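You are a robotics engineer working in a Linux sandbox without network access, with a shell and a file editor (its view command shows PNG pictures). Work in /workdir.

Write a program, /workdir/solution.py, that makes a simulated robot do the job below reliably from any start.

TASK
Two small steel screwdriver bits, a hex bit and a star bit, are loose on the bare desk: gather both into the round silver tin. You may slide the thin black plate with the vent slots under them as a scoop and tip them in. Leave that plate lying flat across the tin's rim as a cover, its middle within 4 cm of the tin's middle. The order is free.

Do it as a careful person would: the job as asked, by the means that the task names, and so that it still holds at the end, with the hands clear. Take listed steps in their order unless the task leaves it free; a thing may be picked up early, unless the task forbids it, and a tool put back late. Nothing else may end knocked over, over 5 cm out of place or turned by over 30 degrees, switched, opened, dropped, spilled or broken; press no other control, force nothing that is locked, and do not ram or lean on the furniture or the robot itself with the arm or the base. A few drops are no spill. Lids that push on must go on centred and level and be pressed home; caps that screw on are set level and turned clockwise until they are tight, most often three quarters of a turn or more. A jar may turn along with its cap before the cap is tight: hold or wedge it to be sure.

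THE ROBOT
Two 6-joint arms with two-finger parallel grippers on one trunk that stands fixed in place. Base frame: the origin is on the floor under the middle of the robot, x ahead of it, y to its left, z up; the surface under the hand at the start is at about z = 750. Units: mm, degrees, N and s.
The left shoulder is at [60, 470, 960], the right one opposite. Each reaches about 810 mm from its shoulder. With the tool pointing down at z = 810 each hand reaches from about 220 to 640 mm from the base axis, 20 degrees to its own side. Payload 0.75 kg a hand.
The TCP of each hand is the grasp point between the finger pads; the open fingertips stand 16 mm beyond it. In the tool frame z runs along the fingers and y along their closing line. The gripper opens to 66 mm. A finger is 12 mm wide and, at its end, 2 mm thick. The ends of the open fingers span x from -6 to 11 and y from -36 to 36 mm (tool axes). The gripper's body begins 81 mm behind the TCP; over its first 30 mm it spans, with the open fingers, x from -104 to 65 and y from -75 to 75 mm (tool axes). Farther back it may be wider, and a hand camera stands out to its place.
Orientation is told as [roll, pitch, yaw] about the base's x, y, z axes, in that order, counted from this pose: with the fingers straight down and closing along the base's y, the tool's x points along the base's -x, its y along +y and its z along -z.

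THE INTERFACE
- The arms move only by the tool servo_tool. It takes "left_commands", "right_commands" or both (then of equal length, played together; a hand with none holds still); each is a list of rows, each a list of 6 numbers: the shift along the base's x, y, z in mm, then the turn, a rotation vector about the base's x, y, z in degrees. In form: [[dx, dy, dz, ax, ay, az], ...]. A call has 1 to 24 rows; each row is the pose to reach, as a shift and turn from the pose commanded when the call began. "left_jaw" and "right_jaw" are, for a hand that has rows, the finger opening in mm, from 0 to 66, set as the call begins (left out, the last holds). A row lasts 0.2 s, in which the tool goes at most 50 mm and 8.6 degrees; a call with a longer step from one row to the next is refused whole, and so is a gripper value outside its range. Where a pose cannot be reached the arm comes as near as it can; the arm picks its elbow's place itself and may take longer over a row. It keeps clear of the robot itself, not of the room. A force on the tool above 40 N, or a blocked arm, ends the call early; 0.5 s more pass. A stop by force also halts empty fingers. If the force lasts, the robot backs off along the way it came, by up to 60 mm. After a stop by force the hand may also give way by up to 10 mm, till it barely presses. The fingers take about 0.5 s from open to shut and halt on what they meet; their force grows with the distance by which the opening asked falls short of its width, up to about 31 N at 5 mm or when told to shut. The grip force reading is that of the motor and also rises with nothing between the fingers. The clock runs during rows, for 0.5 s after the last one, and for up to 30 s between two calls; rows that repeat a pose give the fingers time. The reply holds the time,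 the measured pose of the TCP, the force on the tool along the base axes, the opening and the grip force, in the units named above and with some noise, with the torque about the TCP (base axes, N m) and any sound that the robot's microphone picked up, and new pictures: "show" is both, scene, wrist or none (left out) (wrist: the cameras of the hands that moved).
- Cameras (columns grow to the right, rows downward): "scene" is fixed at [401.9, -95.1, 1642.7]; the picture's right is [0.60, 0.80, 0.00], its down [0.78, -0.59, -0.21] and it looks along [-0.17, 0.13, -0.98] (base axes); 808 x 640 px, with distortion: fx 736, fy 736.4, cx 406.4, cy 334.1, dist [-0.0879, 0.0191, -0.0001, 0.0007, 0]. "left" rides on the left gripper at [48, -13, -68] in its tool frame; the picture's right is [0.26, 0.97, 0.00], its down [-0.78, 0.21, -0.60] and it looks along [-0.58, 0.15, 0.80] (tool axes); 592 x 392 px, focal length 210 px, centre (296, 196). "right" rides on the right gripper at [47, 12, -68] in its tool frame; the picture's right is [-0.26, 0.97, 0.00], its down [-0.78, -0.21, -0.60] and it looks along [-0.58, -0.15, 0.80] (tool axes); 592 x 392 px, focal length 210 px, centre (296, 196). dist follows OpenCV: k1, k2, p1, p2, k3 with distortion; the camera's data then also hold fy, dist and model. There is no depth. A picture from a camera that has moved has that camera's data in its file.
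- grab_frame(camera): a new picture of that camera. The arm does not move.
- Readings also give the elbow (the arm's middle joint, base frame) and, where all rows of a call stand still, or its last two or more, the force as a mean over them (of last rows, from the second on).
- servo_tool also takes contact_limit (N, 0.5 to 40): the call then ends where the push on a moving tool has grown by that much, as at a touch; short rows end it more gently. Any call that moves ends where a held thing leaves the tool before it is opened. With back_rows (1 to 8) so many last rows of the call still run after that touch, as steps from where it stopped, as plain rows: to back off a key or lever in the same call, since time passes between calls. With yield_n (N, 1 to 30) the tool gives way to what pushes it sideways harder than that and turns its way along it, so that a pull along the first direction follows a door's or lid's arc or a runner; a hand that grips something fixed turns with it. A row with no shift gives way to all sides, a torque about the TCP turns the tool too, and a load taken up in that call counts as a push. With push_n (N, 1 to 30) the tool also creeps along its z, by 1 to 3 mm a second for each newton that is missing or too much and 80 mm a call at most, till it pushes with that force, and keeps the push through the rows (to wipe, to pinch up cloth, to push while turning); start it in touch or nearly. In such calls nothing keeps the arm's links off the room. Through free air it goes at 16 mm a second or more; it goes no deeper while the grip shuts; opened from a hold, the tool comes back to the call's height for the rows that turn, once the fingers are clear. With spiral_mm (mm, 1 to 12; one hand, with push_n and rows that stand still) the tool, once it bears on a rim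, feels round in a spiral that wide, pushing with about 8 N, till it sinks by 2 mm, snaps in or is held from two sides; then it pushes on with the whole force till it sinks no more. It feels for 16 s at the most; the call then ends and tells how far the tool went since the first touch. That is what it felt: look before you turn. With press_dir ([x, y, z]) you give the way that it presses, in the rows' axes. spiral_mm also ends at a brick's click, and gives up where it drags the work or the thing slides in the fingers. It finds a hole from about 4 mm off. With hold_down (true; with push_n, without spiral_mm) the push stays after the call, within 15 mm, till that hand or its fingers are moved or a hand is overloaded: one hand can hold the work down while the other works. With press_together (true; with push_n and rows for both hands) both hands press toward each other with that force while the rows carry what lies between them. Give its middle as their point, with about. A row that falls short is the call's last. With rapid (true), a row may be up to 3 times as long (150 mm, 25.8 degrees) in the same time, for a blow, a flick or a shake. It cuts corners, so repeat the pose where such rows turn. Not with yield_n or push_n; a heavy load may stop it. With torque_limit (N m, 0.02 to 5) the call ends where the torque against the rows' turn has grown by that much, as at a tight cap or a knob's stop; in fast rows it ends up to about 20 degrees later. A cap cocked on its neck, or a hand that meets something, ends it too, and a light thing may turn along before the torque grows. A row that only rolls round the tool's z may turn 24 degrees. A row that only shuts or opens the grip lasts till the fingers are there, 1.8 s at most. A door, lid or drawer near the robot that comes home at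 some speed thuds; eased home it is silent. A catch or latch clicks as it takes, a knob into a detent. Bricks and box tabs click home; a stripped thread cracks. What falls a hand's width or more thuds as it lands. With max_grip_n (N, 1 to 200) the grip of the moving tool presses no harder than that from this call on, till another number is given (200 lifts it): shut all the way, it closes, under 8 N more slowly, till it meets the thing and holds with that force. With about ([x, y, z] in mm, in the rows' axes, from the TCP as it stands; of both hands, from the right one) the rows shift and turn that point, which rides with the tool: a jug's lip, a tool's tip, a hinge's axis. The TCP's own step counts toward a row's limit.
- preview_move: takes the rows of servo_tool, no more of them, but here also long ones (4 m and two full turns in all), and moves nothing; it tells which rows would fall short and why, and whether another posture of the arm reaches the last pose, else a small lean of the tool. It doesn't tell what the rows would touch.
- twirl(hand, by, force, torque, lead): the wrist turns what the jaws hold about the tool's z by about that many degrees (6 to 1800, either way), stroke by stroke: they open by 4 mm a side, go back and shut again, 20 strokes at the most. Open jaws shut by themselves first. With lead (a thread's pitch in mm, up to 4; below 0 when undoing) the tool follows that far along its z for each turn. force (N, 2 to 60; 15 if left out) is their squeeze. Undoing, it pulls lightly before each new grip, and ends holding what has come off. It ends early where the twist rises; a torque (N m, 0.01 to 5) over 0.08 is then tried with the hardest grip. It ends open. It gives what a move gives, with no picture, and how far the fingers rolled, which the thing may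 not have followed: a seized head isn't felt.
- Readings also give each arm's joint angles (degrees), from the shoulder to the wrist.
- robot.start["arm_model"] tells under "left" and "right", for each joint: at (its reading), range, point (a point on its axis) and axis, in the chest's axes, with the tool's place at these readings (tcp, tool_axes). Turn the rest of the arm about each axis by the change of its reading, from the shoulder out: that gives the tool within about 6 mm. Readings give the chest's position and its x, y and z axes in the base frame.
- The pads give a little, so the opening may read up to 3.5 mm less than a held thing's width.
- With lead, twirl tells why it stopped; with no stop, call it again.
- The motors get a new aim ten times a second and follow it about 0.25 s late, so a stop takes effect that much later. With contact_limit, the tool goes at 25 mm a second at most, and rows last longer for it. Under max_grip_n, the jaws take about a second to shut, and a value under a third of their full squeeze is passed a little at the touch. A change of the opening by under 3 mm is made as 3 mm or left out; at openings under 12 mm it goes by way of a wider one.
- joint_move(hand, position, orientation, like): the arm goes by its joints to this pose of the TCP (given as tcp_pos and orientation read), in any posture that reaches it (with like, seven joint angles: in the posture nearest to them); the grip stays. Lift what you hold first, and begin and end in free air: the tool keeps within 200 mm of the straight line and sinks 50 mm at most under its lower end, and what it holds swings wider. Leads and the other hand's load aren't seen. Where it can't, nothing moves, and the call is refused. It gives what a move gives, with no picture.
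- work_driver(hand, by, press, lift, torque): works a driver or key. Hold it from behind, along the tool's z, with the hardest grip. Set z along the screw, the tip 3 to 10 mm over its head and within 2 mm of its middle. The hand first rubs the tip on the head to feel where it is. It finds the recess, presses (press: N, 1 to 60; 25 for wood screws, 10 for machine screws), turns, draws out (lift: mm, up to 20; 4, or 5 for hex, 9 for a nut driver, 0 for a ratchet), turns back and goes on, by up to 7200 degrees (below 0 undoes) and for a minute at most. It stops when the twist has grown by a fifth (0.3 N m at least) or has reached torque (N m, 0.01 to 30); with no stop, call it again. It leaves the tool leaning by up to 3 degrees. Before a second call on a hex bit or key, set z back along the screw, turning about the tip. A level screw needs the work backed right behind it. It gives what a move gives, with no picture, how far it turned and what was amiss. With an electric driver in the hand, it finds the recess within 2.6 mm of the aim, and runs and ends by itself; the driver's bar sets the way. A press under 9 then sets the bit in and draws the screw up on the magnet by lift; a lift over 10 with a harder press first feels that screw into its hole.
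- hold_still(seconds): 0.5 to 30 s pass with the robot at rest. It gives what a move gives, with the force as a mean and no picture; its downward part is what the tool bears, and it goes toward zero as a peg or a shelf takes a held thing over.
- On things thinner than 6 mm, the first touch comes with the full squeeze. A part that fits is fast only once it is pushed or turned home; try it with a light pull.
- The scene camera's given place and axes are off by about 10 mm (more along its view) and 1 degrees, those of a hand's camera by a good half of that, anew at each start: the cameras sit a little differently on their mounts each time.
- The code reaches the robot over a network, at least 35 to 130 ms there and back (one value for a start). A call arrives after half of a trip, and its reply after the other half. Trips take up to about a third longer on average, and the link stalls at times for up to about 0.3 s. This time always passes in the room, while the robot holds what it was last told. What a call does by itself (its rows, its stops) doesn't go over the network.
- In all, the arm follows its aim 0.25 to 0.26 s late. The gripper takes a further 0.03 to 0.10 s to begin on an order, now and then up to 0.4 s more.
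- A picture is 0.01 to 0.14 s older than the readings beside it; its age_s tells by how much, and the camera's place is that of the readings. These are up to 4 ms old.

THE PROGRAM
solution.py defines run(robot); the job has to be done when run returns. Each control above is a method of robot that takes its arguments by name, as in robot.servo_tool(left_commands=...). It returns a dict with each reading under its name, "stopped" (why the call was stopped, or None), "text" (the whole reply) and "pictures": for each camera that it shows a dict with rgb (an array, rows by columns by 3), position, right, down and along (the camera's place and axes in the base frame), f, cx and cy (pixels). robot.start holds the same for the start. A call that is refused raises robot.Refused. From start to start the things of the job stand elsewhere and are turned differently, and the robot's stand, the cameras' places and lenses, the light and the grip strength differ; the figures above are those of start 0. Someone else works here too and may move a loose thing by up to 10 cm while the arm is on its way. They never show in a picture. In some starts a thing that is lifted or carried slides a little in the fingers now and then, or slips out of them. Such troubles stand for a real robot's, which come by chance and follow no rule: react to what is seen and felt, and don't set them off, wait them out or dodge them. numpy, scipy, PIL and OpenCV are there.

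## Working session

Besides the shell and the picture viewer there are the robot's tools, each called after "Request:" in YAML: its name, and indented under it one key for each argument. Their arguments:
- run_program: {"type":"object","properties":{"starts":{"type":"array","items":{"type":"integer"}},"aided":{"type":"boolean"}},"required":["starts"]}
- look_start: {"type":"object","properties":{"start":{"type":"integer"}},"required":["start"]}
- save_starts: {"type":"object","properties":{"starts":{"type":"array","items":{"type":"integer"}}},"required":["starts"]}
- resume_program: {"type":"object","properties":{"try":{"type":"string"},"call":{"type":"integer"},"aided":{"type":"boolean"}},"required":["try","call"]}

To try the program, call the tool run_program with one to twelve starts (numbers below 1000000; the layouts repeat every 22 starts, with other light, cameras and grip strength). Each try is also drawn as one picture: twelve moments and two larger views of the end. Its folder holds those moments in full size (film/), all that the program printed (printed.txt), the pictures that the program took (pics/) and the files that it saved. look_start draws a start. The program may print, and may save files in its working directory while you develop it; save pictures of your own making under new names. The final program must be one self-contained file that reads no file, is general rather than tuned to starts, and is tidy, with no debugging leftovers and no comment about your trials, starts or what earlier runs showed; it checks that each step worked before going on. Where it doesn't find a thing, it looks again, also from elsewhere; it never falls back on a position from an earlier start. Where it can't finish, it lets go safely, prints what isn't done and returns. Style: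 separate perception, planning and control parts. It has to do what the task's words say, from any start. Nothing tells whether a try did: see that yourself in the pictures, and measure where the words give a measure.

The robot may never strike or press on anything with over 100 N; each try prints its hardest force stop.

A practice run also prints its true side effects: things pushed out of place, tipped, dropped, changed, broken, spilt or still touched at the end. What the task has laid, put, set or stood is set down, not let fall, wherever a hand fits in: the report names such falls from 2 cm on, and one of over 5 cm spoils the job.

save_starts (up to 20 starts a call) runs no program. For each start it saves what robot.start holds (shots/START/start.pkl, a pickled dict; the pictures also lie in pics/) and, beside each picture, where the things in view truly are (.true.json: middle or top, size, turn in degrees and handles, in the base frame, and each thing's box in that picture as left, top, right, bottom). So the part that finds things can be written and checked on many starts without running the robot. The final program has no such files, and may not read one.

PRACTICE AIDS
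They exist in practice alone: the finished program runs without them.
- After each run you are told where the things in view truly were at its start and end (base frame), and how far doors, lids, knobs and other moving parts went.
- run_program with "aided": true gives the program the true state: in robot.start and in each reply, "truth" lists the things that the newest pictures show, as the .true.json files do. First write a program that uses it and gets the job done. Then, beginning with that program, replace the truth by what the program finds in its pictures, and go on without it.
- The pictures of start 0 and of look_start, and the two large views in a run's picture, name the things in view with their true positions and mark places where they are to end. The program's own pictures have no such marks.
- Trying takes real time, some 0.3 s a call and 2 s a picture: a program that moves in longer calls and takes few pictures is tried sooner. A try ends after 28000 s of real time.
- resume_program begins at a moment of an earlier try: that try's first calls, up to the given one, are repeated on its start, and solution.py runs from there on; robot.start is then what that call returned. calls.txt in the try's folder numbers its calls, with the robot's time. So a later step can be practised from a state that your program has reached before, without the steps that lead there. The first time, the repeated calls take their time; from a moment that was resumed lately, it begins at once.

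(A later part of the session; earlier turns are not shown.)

View /tmp/m.png

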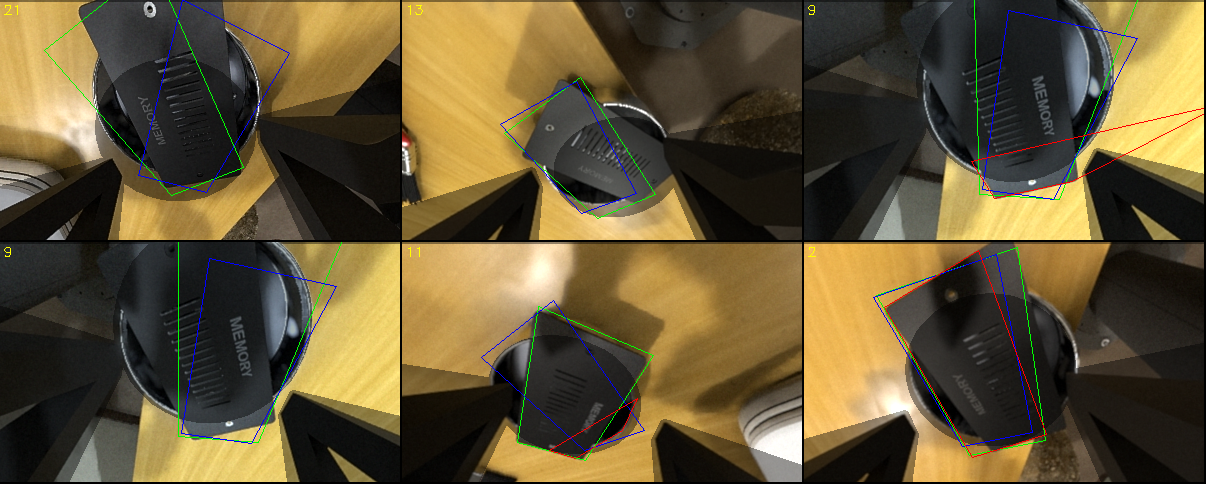

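```bash
cd /workdir; ls; wc -l src/*; cat build.sh; cat src/a_head.py; cat src/b_per.py
```

```text
__pycache__
build.sh
cams.py
dev
lst.py
mm.py
mont.py
pics
runs
shots
solution.py
src
src_ctx2
start0
tr.sh
  118 src/a_head.py
  538 src/b_per.py
  217 src/c_plan.py
  199 src/d_ctl.py
  308 src/e_job.py
 1380 total
#!/bin/bash
# build.sh [final | experiment files...]
cd /workdir
cat src/a_head.py src/b_per.py src/c_plan.py src/d_ctl.py src/e_job.py > solution.py
[ "$1" = final ] || cat "$@" dev/rec.py < /dev/null >> solution.py
python3 -m py_compile solution.py
"""Gather two screwdriver bits into the tin and lay the vented plate on its rim.

The bits are pinched off the desk one by one and set down inside the tin. The plate is pinched
by its long edges, with both fingertips levelled on the desk by the hand camera.

The arms' readings are some millimetres and degrees off, so all fine work is done in the frame
of the working arm's own readings: its camera is located from the outline of its fingers, and
things are measured with that camera just before they are touched.

Units: mm, degrees, N.
"""
from copy import copy
from dataclasses import dataclass
from itertools import product

import cv2
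import numpy as np
from scipy.ndimage import map_coordinates
from scipy.optimize import least_squares
from scipy.spatial.transform import Rotation

# ======================================================================================
# The things and the robot
# ======================================================================================

DESK_Z = 750.0
WORK_AREA = (np.array([220.0, -380.0]), np.array([680.0, 420.0]))
BIT_COUNT = 2
BIT_LENGTH, BIT_WIDTH = 28.0, 4.0
PLATE_LENGTH, PLATE_WIDTH, PLATE_THICKNESS = 100.0, 54.0, 1.5
TIN_RADIUS, TIN_HEIGHT = 43.0, 27.0
CLUTTER_HEIGHT = 35.0    # taken for all other things near the work

UP = np.array([0.0, 0.0, 1.0])
TOOL_DOWN = np.diag([-1.0, 1.0, -1.0])
JAW_OPEN = 66.0
# Outline of a finger in tool axes, y counted outward from its gripping face:
# the outer edge on the camera's side, the end, and the edge away from the camera.
FINGER_EDGES = np.array([[[8.2, 2.23, 16.0], [13.06, 12.6, -8.0]],
                         [[8.2, -0.07, 16.1], [-1.5, -0.13, 14.68]],
                         [[-1.4, -0.01, 14.68], [-21.37, 5.5, -40.0]]])
TIP_CORNERS = np.array([[8.2, 0.0, 16.1], [-1.5, 0.0, 14.7]])


# ======================================================================================
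# Geometry
# ======================================================================================

def turn(vector):
    """Rotation matrix of a rotation vector."""
    return Rotation.from_rotvec(np.asarray(vector, float), degrees=True).as_matrix()


def turn_vector(matrix):
    return Rotation.from_matrix(matrix).as_rotvec(degrees=True)


def unit(vector):
    return vector / np.linalg.norm(vector, axis=-1, keepdims=True)


def heading(vector):
    return float(np.degrees(np.arctan2(vector[1], vector[0])))


def angle_between(a, b):
    return float(np.degrees(np.arccos(np.clip(unit(a) @ unit(b), -1.0, 1.0))))


def tilt(pose):
    return angle_between(pose.axes[:, 2], UP)


def flat_distance(a, b):
    return float(np.linalg.norm(a[:2] - b[:2]))


def tool_axes(yaw, pitch=0.0, roll=0.0):
    """Axes of a tool that faces along yaw; a negative pitch swings the fingertips forward."""
    return turn([0, 0, yaw]) @ turn([0, pitch, 0]) @ turn([roll, 0, 0]) @ TOOL_DOWN


@dataclass
class Pose:
    """A place and three axes (the columns of a matrix)."""
    at: np.ndarray
    axes: np.ndarray

    def __matmul__(self, other):
        return Pose(self.to_outer(other.at), self.axes @ other.axes)

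    def inverse(self):
        return Pose(-self.at @ self.axes, self.axes.T)

    def to_outer(self, points):
        return self.at + np.asarray(points) @ self.axes.T

    def to_inner(self, points):
        return (np.asarray(points) - self.at) @ self.axes

    def moved(self, shift, rotation=(0, 0, 0)):
        return Pose(self.at + shift, turn(rotation) @ self.axes)

    def step_to(self, other):
        """Shift and rotation vector that lead to the other pose."""
        return np.r_[other.at - self.at, turn_vector(other.axes @ self.axes.T)]


def lying(x, y, z, yaw=0.0):
    return Pose(np.array([x, y, z], float), turn([0, 0, yaw]))


def on_both_fingers(points, opening):
    """Points given for one finger, placed on both (tool axes)."""
    outward = np.asarray(points, float) + [0.0, opening / 2, 0.0]
    return np.concatenate([outward * [1, -1, 1], outward])


# ======================================================================================
# Perception
# ======================================================================================

def camera_pose(picture):
    axes = np.array([picture["right"], picture["down"], picture["along"]], float).T
    return Pose(np.array(picture["position"], float), Rotation.from_matrix(axes).as_matrix())


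class View:
    """A picture with its camera; for a hand camera also with what the fingers hide."""

    def __init__(self, picture, pose=None):
        self.rgb = np.asarray(picture["rgb"], np.float32)
        self.pose = pose or camera_pose(picture)
        self.focal = np.array([picture["f"], picture.get("fy", picture["f"])])
        self.centre = np.array([picture["cx"], picture["cy"]]) - 0.5
        self.distortion = np.asarray(picture.get("dist", np.zeros(5)), float)
        self.open = np.zeros(self.rgb.shape[:2], np.uint8)
        self.open[2:-2, 2:-2] = 1

    def project(self, points):
        local = self.pose.to_inner(points)
        depth = np.maximum(local[..., 2], 1.0)
        x, y = np.clip(local[..., 0] / depth, -9, 9), np.clip(local[..., 1] / depth, -9, 9)
        if self.distortion.any():
            k1, k2, p1, p2, k3 = self.distortion
            r2 = np.minimum(x * x + y * y, 1.0)
            gain = 1 + r2 * (k1 + r2 * (k2 + r2 * k3))
            x, y = (x * gain + 2 * p1 * x * y + p2 * (r2 + 2 * x * x),
                    y * gain + 2 * p2 * x * y + p1 * (r2 + 2 * y * y))
        return np.stack([x, y], -1) * self.focal + self.centre

    def without(self, points):
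        """The same view with the convex hull of some points hidden."""
        other, hull = copy(self), cv2.convexHull(np.round(self.project(points)).astype(np.int32))
        other.open = cv2.polylines(cv2.fillConvexPoly(self.open.copy(), hull, 0), [hull], True, 0, 6)
        return other

    def without_fingers(self, tool, opening):
        body = np.r_[FINGER_EDGES.reshape(-1, 3), [[22, 45, -22], [10, 80, -40], [-45, 8, -62]]]
        first, second = np.split(tool.to_outer(on_both_fingers(body, opening)), 2)
        return self.without(first).without(second)

    def shows(self, pixels):
        return sample(self.open, pixels, order=0, mode="constant") > 0


def sample(image, pixels, order=1, mode="nearest"):
    return map_coordinates(image, [pixels[..., 1], pixels[..., 0]], order=order, mode=mode)


def warmth(rgb):
    """High on wood, even in glare or shade; low on the plate, even where it shines."""
    return rgb[..., 0] - 0.5 * rgb[..., 2]


def yellowness(rgb):
    return (rgb[..., 0] - rgb[..., 2]) / (rgb.sum(-1) + 40.0)


def ramp(value, low, high):
    return np.clip((value - low) / (high - low), 0.0, 1.0)


def find_steps(image, pixels, normals, reach):
    """The strongest rise along each normal: its place and the levels before and after it."""
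    offsets = np.arange(-reach - 3, reach + 3.01, 0.5)
    profile = sample(image, pixels[:, None] + normals[:, None] * offsets[:, None])
    peak = np.argmax((profile[:, 4:] - profile[:, :-4])[:, 4:-4], axis=1) + 6
    window = np.take_along_axis(profile, peak[:, None] + np.arange(-6, 7), axis=1)
    low, high = window[:, :2].mean(1), window[:, -2:].mean(1)
    share = np.clip((high[:, None] - window) / np.maximum(high - low, 1e-3)[:, None], -0.2, 1.2)
    place = offsets[peak] + 0.5 * (share.sum(1) - 6.5)
    return pixels + normals * place[:, None], low, high


@dataclass
class Outline:
    """Points on a thing's edges, with the direction along the edge and the one out of it."""
    points: np.ndarray
    along: np.ndarray
    outward: np.ndarray

    def in_view(self, view, pose):
        """The points' pixels and the outward normals of the edges in the picture."""
        pixels, ahead, out = (view.project(pose.to_outer(self.points + step))
                              for step in (0.0, 0.5 * self.along, 0.5 * self.outward))
        normals = unit((ahead - pixels)[:, ::-1] * [1, -1] + 1e-9)
        return pixels, normals * np.sign(((out - pixels) * normals).sum(1))[:, None]


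@dataclass
class Fit:
    pose: Pose
    seen: np.ndarray      # outline points that the picture could show
    matched: np.ndarray   # outline points that lie on an edge in the picture

    @property
    def share(self):
        return self.matched.sum() / max(self.seen.sum(), 1)


def place_outline(view, image, outline, poses, shifts, width, rise):
    """Of all poses with all shifts, the one that has most of the outline on a full rise of the image."""
    scores = []
    for pose in poses:
        inner, outer = (view.project(pose.to_outer(outline.points + way * outline.outward) + shifts[:, None])
                        for way in (-width / 2, width / 2))
        steps = np.clip(sample(image, outer) - sample(image, inner), -rise / 3, rise)
        scores.append((steps * view.shows(outer)).sum(1))
    pose, shift = np.unravel_index(np.argmax(scores), np.shape(scores))
    return poses[pose].moved(shifts[shift])


def level_shifts(most, step):
    steps = np.arange(-most, most + 0.1, step)
    return np.array(list(product(steps, steps, [0.0])))


def fit_outline(view, image, outline, start, is_edge, reaches, spread, slack=1.0):
    """Move a pose till its outline lies on the edges in the image.

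    reaches: how far (pixels) each round looks; spread: how far the pose may stray (6 values);
    slack: the distance (pixels) within which an edge counts as matched.
    """
    change = np.zeros(7)
    spread = np.r_[spread, 1.0]

    def place(change):
        return outline.in_view(view, start.moved(change[:3], change[3:6]))

    for reach in reaches:
        pixels, normals = place(change)
        edges, low, high = find_steps(image, pixels, normals, reach)
        seen = view.shows(pixels)
        good = seen & view.shows(edges) & is_edge(low, high)
        if good.sum() < 12:
            return None

        def misfit(change):
            pixels, normals = place(change)
            return ((edges - pixels) * normals).sum(1)[good] - change[6]

        scale = max(reach / 5, 0.35 * slack)
        change = least_squares(lambda c: np.r_[misfit(c), scale * c / spread], change,
                               loss="cauchy", f_scale=scale, max_nfev=30).x
    matched = good.copy()
    matched[good] = np.abs(misfit(change)) < slack
    return Fit(start.moved(change[:3], change[3:6]), seen, matched)


# ---- The hand camera's place on the gripper ------------------------------------------

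def finger_outline(opening):
    """Outline of both fingers, and the number of the edge that each point lies on."""
    spans = [(0.06, 1.0, 20), (0.2, 0.8, 10), (0.06, 0.9, 24)] * 2
    outwards = [[1, 0, 0], [0, 0, 1], [-1, 0, 0]] * 2
    points, along, outward, edge = [], [], [], []
    for number, (a, b) in enumerate(on_both_fingers(FINGER_EDGES, opening)):
        for share in np.linspace(*spans[number]):
            points.append(a + share * (b - a))
            along.append(unit(b - a))
            outward.append(outwards[number] if number % 3 == 0 else [0, 1 if number < 3 else -1, 0])
            edge.append(number)
    return Outline(np.array(points), np.array(along), np.array(outward, float)), np.array(edge)


def locate_camera(picture, nominal, opening):
    """The camera's pose in tool axes from the fingers' outline; None if that is unclear."""
    view = View(picture, nominal)
    grey = view.rgb.mean(2)
    outline, edge = finger_outline(opening)
    _, normals = outline.in_view(view, lying(0, 0, 0))
    shifts = np.array(list(product(np.arange(-18, 19, 2.0), np.arange(-14, 15, 2.0),
                                   np.arange(-24, 25, 2.0))))
    pixels = view.project(outline.points + shifts[:, None])
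    inside, outside = sample(grey, pixels - 4 * normals), sample(grey, pixels + 4 * normals)
    score = (np.clip(outside - inside, -20, 40) - np.clip(inside - 90, 0, 30)) @ (1.0 + (edge % 3 == 1))
    fit = fit_outline(view, grey, outline, lying(*shifts[np.argmax(score)]),
                      lambda low, high: (high - low > 22) & (low < 100), (8, 4, 2),
                      [20, 20, 20, 1, 1, 1], slack=0.6)
    if fit is None or np.bincount(edge[fit.matched], minlength=6).min() < 6 or fit.share < 0.65:
        return None
    return fit.pose.inverse() @ nominal


# ---- Top views, in which things have their true size ---------------------------------

class TopView:
    """A picture redrawn on a level plane; rows run along y and columns along x."""

    def __init__(self, view, z, step, near=None, radius=None):
        low, high = WORK_AREA if near is None else (near[:2] - radius, near[:2] + radius)
        self.origin, self.step = low, step
        x, y = np.meshgrid(np.arange(low[0], high[0], step), np.arange(low[1], high[1], step))
        self.points = np.stack([x, y, np.full_like(x, z)], -1)
        self.pixels = view.project(self.points).astype(np.float32)
        rays = self.points - view.pose.at
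        steep = -rays[..., 2] > 0.38 * np.linalg.norm(rays, axis=-1)
        self.rgb = cv2.remap(view.rgb, self.pixels, None, cv2.INTER_LINEAR)
        self.seen = (view.shows(self.pixels) & steep).astype(np.float32)

    def point(self, row, column):
        return self.points[row, column]

    def cells(self, points):
        return (np.asarray(points)[..., :2] - self.origin) / self.step

    def distances(self, point):
        return np.linalg.norm(self.points[..., :2] - point[:2], axis=-1)

    def filled(self):
        """The picture with hidden cells filled in from the seen ones near them."""
        near = cv2.blur(self.rgb * self.seen[..., None], (25, 25))
        near /= cv2.blur(self.seen, (25, 25))[..., None] + 1e-6
        return np.where(self.seen[..., None] > 0, self.rgb, near.clip(0, 255))

    def kernel_grid(self, radius, yaw=0.0):
        """Coordinates along and across a direction, for the cells of a filter kernel."""
        count = int(np.ceil(radius / self.step))
        x, y = np.meshgrid(*[np.arange(-count, count + 1) * self.step] * 2)
        c, s = np.cos(np.radians(yaw)), np.sin(np.radians(yaw))
        return c * x + s * y, c * y - s * x

    def average(self, image, kernel, unseen=None):
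        """Mean of an image under a kernel; hidden cells count as the value unseen."""
        kernel = kernel.astype(np.float32) / kernel.sum()
        filled = np.where(self.seen > 0, image - unseen, 0).astype(np.float32)
        return cv2.filter2D(filled, -1, kernel, borderType=cv2.BORDER_CONSTANT) + unseen
< truncated lines 377-404 >
...find_bits(view, desk_z=DESK_Z, near=None, radius=None):
    """Short steel-coloured bars with bare desk all round them, the clearest first."""
    top = TopView(view, desk_z + BIT_WIDTH / 2, 1.0, near, radius)
    ground = cv2.medianBlur(top.filled().astype(np.uint8), 21).astype(np.float32)
    gain = (top.rgb[..., 0] + 1) / (ground[..., 0] + 1)
    steel = (top.rgb[..., 2] - ground[..., 2] * np.minimum(gain, 1.1)) / (ground[..., 0] + 10)
    bare = (ramp(np.abs(yellowness(top.rgb) - yellowness(ground)), 0.10, 0.05)
            * ramp(gain, 0.4, 0.6) * ramp(top.rgb[..., 1] / (top.rgb[..., 0] + 1), 0.55, 0.64)
            * ramp(yellowness(ground), 0.03, 0.06) * ramp(ground[..., 0], 45, 70))
    steel = np.clip(steel, -0.1, 0.4) * ramp(gain, 0.45, 0.7)
    best, best_yaw = np.zeros(gain.shape, np.float32), np.zeros(gain.shape)
    for yaw in np.arange(0, 180, 10.0):
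        along, across = top.kernel_grid(24, yaw)
        core = ramp(np.abs(across), 2.2, 1.0)
        halves = [top.average(steel, core * (np.abs(along - s * 7) < 6.5), 0.0) for s in (-1, 1)]
        bands = [(np.abs(along - s * 20) < 2.5) & (np.abs(across) < 3) for s in (-1, 1)]
        bands += [(np.abs(across - s * 6) < 1.6) & (np.abs(along) < 18) for s in (-1, 1)]
        around = np.min([top.average(bare, band, 0.6) for band in bands], axis=0)
        score = (np.minimum(*halves) + 0.25 * np.maximum(*halves)) * ramp(around, 0.45, 0.85)
        best_yaw[score > best] = yaw
        best = np.maximum(best, score).astype(np.float32)
    found = []
    for row, column in top.peaks(best, 0.06, 8, 12):
        pose = centre_on_bar(top, steel, lying(*top.point(row, column), best_yaw[row, column]))
        if (pose is not None and stands_alone(view, pose, best[row, column])
                and all(flat_distance(pose.at, other.pose.at) > 6 for other in found)):
            found.append(Sighting(pose, float(best[row, column])))
    return found


def nearest_bit(view, desk_z, near, radius):
    """The pose of the clearest bit within some distance of a point, from a close view."""
    found = [bit for bit in find_bits(view, desk_z, near, radius + 30) if flat_distance(bit.pose.at, near) < radius]
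    return found[0].pose if found and found[0].score > 0.12 else None


def centre_on_bar(top, steel, guess):
    """Middle and direction of a bar, with x toward its thick end; None if no bit has its size."""
    along, across = np.meshgrid(np.arange(-22, 22.1, 0.5), np.arange(-4.5, 4.6, 0.5))
    for _ in range(3):
        patch = sample(steel * top.seen, top.cells(guess.to_outer(np.stack([along, across, 0 * along], -1))))
        weight = np.clip(patch - 0.25 * patch.max(), 0, None)
        girth = weight.sum(0)
        solid = np.flatnonzero(girth > 0.12 * girth.max())
        if len(solid) < 20:
            return None
        first, last = along[0, solid[0]], along[0, solid[-1]]
        slope, offset = np.polyfit(along.ravel(), across.ravel(), 1, w=np.sqrt(weight.ravel()))
        middle = (first + last) / 2
        guess = guess @ lying(middle, offset + slope * middle, 0, np.degrees(np.arctan(slope)))
    if not 0.72 < (last - first) / BIT_LENGTH < 1.3:
        return None
    thick_ahead = (weight * (along - middle)).sum() > 0
    return guess if thick_ahead else guess @ lying(0, 0, 0, 180)


def stands_alone(view, bar, score):
    """Whether a bar is no part of a larger thing; a very clear one may have something at one side."""
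    along, across = np.meshgrid(np.arange(-21, 21.1, 0.5), np.arange(-8, 8.1, 0.5))
    pixels = view.project(bar.to_outer(np.stack([along, across, 0 * along], -1)))
    yellow, seen = sample(yellowness(view.rgb), pixels), view.shows(pixels)
    zones = [(np.abs(along - 7 * end) < 7) & (side * across > 4.5) for end in (-1, 1) for side in (-1, 1)]
    zones += [(end * along > 17.5) & (np.abs(across) < 4) for end in (-1, 1)]
    core = np.median(yellow[(np.abs(along) < 12) & (np.abs(across) < 1.1)])
    steps = sorted(np.percentile(yellow[zone & seen], 25) - core for zone in zones if (zone & seen).sum() > 5)
    return len(steps) > 2 and (steps[0] > max(0.43 * steps[-1], 0.03) or (score > 0.28 and steps[2] > 0.12))


# ---- The tin -------------------------------------------------------------------------

def rim_outline():
    angles = np.radians(np.arange(0, 360, 3))
    outward = np.stack([np.cos(angles), np.sin(angles), 0 * angles], -1)
    return Outline(TIN_RADIUS * outward, np.cross(UP, outward), outward)


def rim_points(rim):
    return rim.at + rim_outline().points


def find_tin(view, desk_z=DESK_Z, near=None, radius=None):
    """A pale grey disc with a sharp rim and mostly desk round it; the pose is that of the rim."""
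    top = TopView(view, desk_z + TIN_HEIGHT, 2.0, near, radius)
    x, y = top.kernel_grid(TIN_RADIUS + 12)
    ring = np.hypot(x, y) - TIN_RADIUS
    grey = top.rgb.mean(2)
    colourless = ramp(np.abs(yellowness(top.rgb)), 0.16, 0.08)
    rough = np.abs(np.log(grey + 20) - cv2.GaussianBlur(np.log(grey + 20), (0, 0), 2.0))
    sharp = ramp(cv2.dilate(rough, np.ones((3, 3))), 0.04, 0.2)
    score = (ramp(top.average(colourless, ring < -5, 0.85), 0.6, 1.0)
             * ramp(top.average(top.wood(), np.abs(ring - 7) < 4, 0.55), 0.2, 1.0)
             * ramp(top.average(grey, ring < -12, 70.0), 45, 85)
             * ramp(top.average(sharp, np.abs(ring + 1) < 2, 0.5), 0.3, 1.0))
    found = [Sighting(lying(*top.point(row, column)), float(score[row, column]))
             for row, column in top.peaks(score, 0.1, 40, 1)]
    return found[0] if found else None


def fit_rim(view, guess):
    """The rim's middle in three dimensions, from a close view and a guess that may be 2 cm off."""
    yellow, outline = cv2.GaussianBlur(yellowness(view.rgb), (0, 0), 0.7), rim_outline()
    start = place_outline(view, yellow, outline, [guess.moved(up * UP) for up in (-4, 0, 4)],
                          level_shifts(21, 1.5), 3.0, 0.09)
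    fit = fit_outline(view, yellow, outline, start, lambda low, high: (high - low > 0.04) & (low < 0.16),
                      (4, 3), [20, 20, 4, 1.5, 1.5, 0.01], slack=2.0)
    if fit is None or abs(fit.pose.at[2] - guess.at[2]) > 15 or tilt(fit.pose) > 9:
        return None
    return fit if fit.matched.sum() >= 22 and fit.share > 0.55 else None


def measure_tin(view, desk_z, near):
    """The pose of the tin's rim from a close view, wherever near a point the tin stands."""
    found = find_tin(view, desk_z, near, 150)
    for guess in ([found.pose] if found else []) + [lying(*near[:2], desk_z + TIN_HEIGHT)]:
        fit = fit_rim(view, guess)
        if fit is not None:
            return lying(*fit.pose.at)
    return None


def tin_has_left(view, rim):
    """Whether bare desk shows through what can be seen of the tin's opening."""
    top = TopView(view, rim.at[2], 1.0, rim.at, TIN_RADIUS)
    opening = (top.distances(rim.at) < TIN_RADIUS - 2) & (top.seen > 0)
    return top.wood()[opening].sum() > 0.5 * opening.sum() + 20


def count_bits_in_tin(view, rim):
    """The number of bars of a bit's size that are warmer in tone than the tin's floor."""
    top = TopView(view, rim.at[2] - TIN_HEIGHT + 3, 0.5, rim.at, TIN_RADIUS)
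    floor = cv2.medianBlur(top.filled().astype(np.uint8), 31).astype(np.float32)
    tint = np.clip((yellowness(top.rgb) - yellowness(floor)) / 0.03, -1, 1)
    contrast = ramp(np.abs(np.log((top.rgb.sum(-1) + 30) / (floor.sum(-1) + 30))), 0.0, 0.2)
    steel = 0.6 * tint + 0.4 * contrast
    on_floor = top.distances(rim.at) < TIN_RADIUS - 9

    def bar_score(yaw):
        along, across = top.kernel_grid(16, yaw)
        thirds = []
        for middle in (-8, 0, 8):
            left, core, right = (top.average(steel, (np.abs(along - middle) < 4.5) & (np.abs(across - aside) < 1.1), 0.0)
                                 for aside in (-4, 0, 4))
            thirds.append(core - (left + right) / 2)
        return on_floor * (0.6 * np.min(thirds, axis=0) + 0.4 * np.mean(thirds, axis=0))

    yaws = np.arange(0, 180, 7.5)
    for count in range(BIT_COUNT):
        scores = np.array([bar_score(yaw) for yaw in yaws])
        turned, row, column = np.unravel_index(np.argmax(scores), scores.shape)
        if scores.max() < 0.42:
            return count
        local = np.abs(lying(*top.point(row, column), yaws[turned]).to_inner(top.points))
        steel[(local[..., 0] < BIT_LENGTH / 2 + 4) & (local[..., 1] < BIT_WIDTH / 2 + 1)] = 0.2
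    return BIT_COUNT


# ---- The plate -----------------------------------------------------------------------

def plate_outline(spacing=2.0):
    """Outline of the plate's top face (x along it), and the side that each point lies on."""
    half = np.array([PLATE_LENGTH, PLATE_WIDTH, 0.0]) / 2
    points, along, outward, side = [], [], [], []
    for number, out in enumerate(np.array([[0, 1, 0], [0, -1, 0], [1, 0, 0], [-1, 0, 0]], float)):
        direction = np.cross(UP, out)
        span = np.abs(direction) @ half - 5
        for offset in np.arange(-span, span + 0.1, spacing):
            points.append(out * half + offset * direction)
            along.append(direction)
            outward.append(out)
            side.append(number)
    return Outline(np.array(points), np.array(along), np.array(outward)), np.array(side)


def find_plate(view, z=DESK_Z, near=None, radius=None, rim=None):
    """A dark rectangle of the plate's size with desk, or the tin, along its sides."""
    top = TopView(view, z + PLATE_THICKNESS, 2.0, near, radius)
    wood = top.wood()
    if rim is not None:
        wood[~view.without(rim_points(rim)).shows(top.pixels)] = 0.8
    dark = ramp(warmth(top.rgb), 115, 75) * ramp(yellowness(top.rgb), 0.22, 0.12)
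    a, b = PLATE_LENGTH / 2, PLATE_WIDTH / 2
    best, best_yaw = np.zeros(wood.shape), np.zeros(wood.shape)
    for yaw in range(0, 180, 6):
        along, across = top.kernel_grid(a + 16, yaw)
        inside = top.average(dark, (np.abs(along) < a - 2) & (np.abs(across) < b - 2), 0.6)
        bands = [(np.abs(along) < a) & (np.abs(across - s * (b + 6)) < 4) for s in (-1, 1)]
        bands += [(np.abs(across) < b) & (np.abs(along - s * (a + 6)) < 4) for s in (-1, 1)]
        sides = np.sort([top.average(wood, band, 0.55) for band in bands], axis=0)
        score = ramp(inside, 0.5, 1.0) * (0.3 * sides[0] + 0.7 * sides[1]) * sides[2]
        best_yaw[score > best] = yaw
        best = np.maximum(best, score)
    found = [Sighting(lying(*top.point(row, column), best_yaw[row, column]), float(best[row, column]))
             for row, column in top.peaks(best.astype(np.float32), 0.15, 40, 1)]
    return found[0] if found else None


def fit_plate(view, guess, error=4.0):
    """The full pose of the plate's top face from a close view; error: how far off the guess may be."""
    outline, side = plate_outline()
    facing = ((guess.to_inner(view.pose.at) - outline.points) * outline.outward).sum(1) > 0
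    outline.points[facing, 2] -= PLATE_THICKNESS
    scale = view.focal[0] / np.linalg.norm(guess.at - view.pose.at)
    fit = fit_outline(view, warmth(view.rgb), outline, guess,
                      lambda low, high: (high - low > 12) & (low < 125),
                      (round(error * scale) + 2, round(error * scale / 2) + 2, 3, 2), [30, 30, 30, 15, 15, 15])
    if fit is None:
        return None
    sides = np.bincount(side[fit.matched], minlength=4)
    return fit if (sides >= 5).sum() >= 3 and sides.sum() >= 40 and fit.share > 0.55 else None


def plate_corners(plate, margin=0.0):
    half = np.array([PLATE_LENGTH / 2 + margin, PLATE_WIDTH / 2 + margin, 0.0])
    return plate.to_outer(half * [[1, 1, 0], [1, -1, 0], [-1, -1, 0], [-1, 1, 0]])


def refit_plate(view, guess, rim):
    """As fit_plate, for a plate whose edges may be lost against the tin's dark inside."""
    return fit_plate(view, guess) or fit_plate(view.without(rim_points(rim)), guess)


def leaning_poses(level, desk_z):
    """A level pose tipped in all the ways that the tin could prop up, with one corner on the desk."""
    poses = []
    for roll, pitch in product(range(-36, 37, 12), range(-36, 37, 9)):
        pose = level @ Pose(np.zeros(3), turn([roll, pitch, 0]))
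        if 14 < tilt(pose) < 40:
            poses.append(pose.moved(UP * (desk_z + PLATE_THICKNESS - plate_corners(pose)[:, 2].min())))
    return poses


def measure_plate(view, desk_z, near, rim):
    """The pose of the plate from a close view, whether it lies on the desk, on the tin or against it."""
    fits = []
    for height in (0.0, TIN_HEIGHT, 0.6 * TIN_HEIGHT):
        found = find_plate(view, desk_z + height, near, 130, rim)
        if found is None or (height and flat_distance(found.pose.at, rim.at) > TIN_RADIUS + 0.65 * PLATE_LENGTH):
            continue
        poses = [found.pose @ lying(0, 0, 0, yaw) for yaw in range(-10, 11, 5)]
        if 0 < height < TIN_HEIGHT:
            poses = [pose for level in poses for pose in leaning_poses(level, desk_z)]
        start = place_outline(view, warmth(view.rgb), plate_outline(5.5)[0], poses, level_shifts(12, 3), 5.0, 30.0)
        fits.append(refit_plate(view, start, rim))
        if fits[-1] and fits[-1].share > 0.9 and fits[-1].matched.sum() > 90:
            break
    best = max(filter(None, fits), key=lambda fit: fit.matched.sum(), default=None)
    return best and best.pose


# ---- What stands in the fingers' way -------------------------------------------------

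def walls(feet, heights):
    """Points at the foot, middle and top of upright walls."""
    return np.concatenate([feet + share * np.reshape(heights, (-1, 1)) * UP for share in (0.0, 0.5, 1.0)])


def tin_wall(rim):
    return walls(rim_points(rim) - TIN_HEIGHT * UP, TIN_HEIGHT)


def find_obstacles(view, desk_z, near, rim, plate):
    """Points on the sides of the things round a place, but for the plate; the desk's edge has no height."""
    top = TopView(view, desk_z, 2.0, near, 130)
    patch = np.ones((5, 5))
    wood = top.wood() * top.seen > 0.85
    if not wood.any():
        return tin_wall(rim)
    yellow, light = (cue / np.median(cue[wood]) for cue in (yellowness(top.rgb), top.rgb.sum(-1)))
    least_step = 0.18 + 0.25 * ramp(light, 0.9, 1.2)      # glare also pales the desk, but softly
    border = cv2.morphologyEx((yellow < 0.72).astype(np.uint8), cv2.MORPH_OPEN, patch) > 0
    border &= (cv2.dilate(yellow * wood, patch) > yellow + least_step) & (cv2.erode(top.seen, patch) > 0)
    _, pieces, sizes, _ = cv2.connectedComponentsWithStats(border.astype(np.uint8))
    border &= sizes[pieces, cv2.CC_STAT_AREA] >= 14
    border &= top.distances(rim.at) > TIN_RADIUS + 20
    if plate is not None:
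        local = np.abs(plate.to_inner(top.points))
        border &= (local[..., 0] > PLATE_LENGTH / 2 + 5) | (local[..., 1] > PLATE_WIDTH / 2 + 5)
    behind_bare_desk = np.maximum.accumulate(cv2.erode(wood * 1.0, np.ones((3, 3))), axis=1) > 0
    return np.r_[walls(top.points[border], CLUTTER_HEIGHT * behind_bare_desk[border]), tin_wall(rim)]
```

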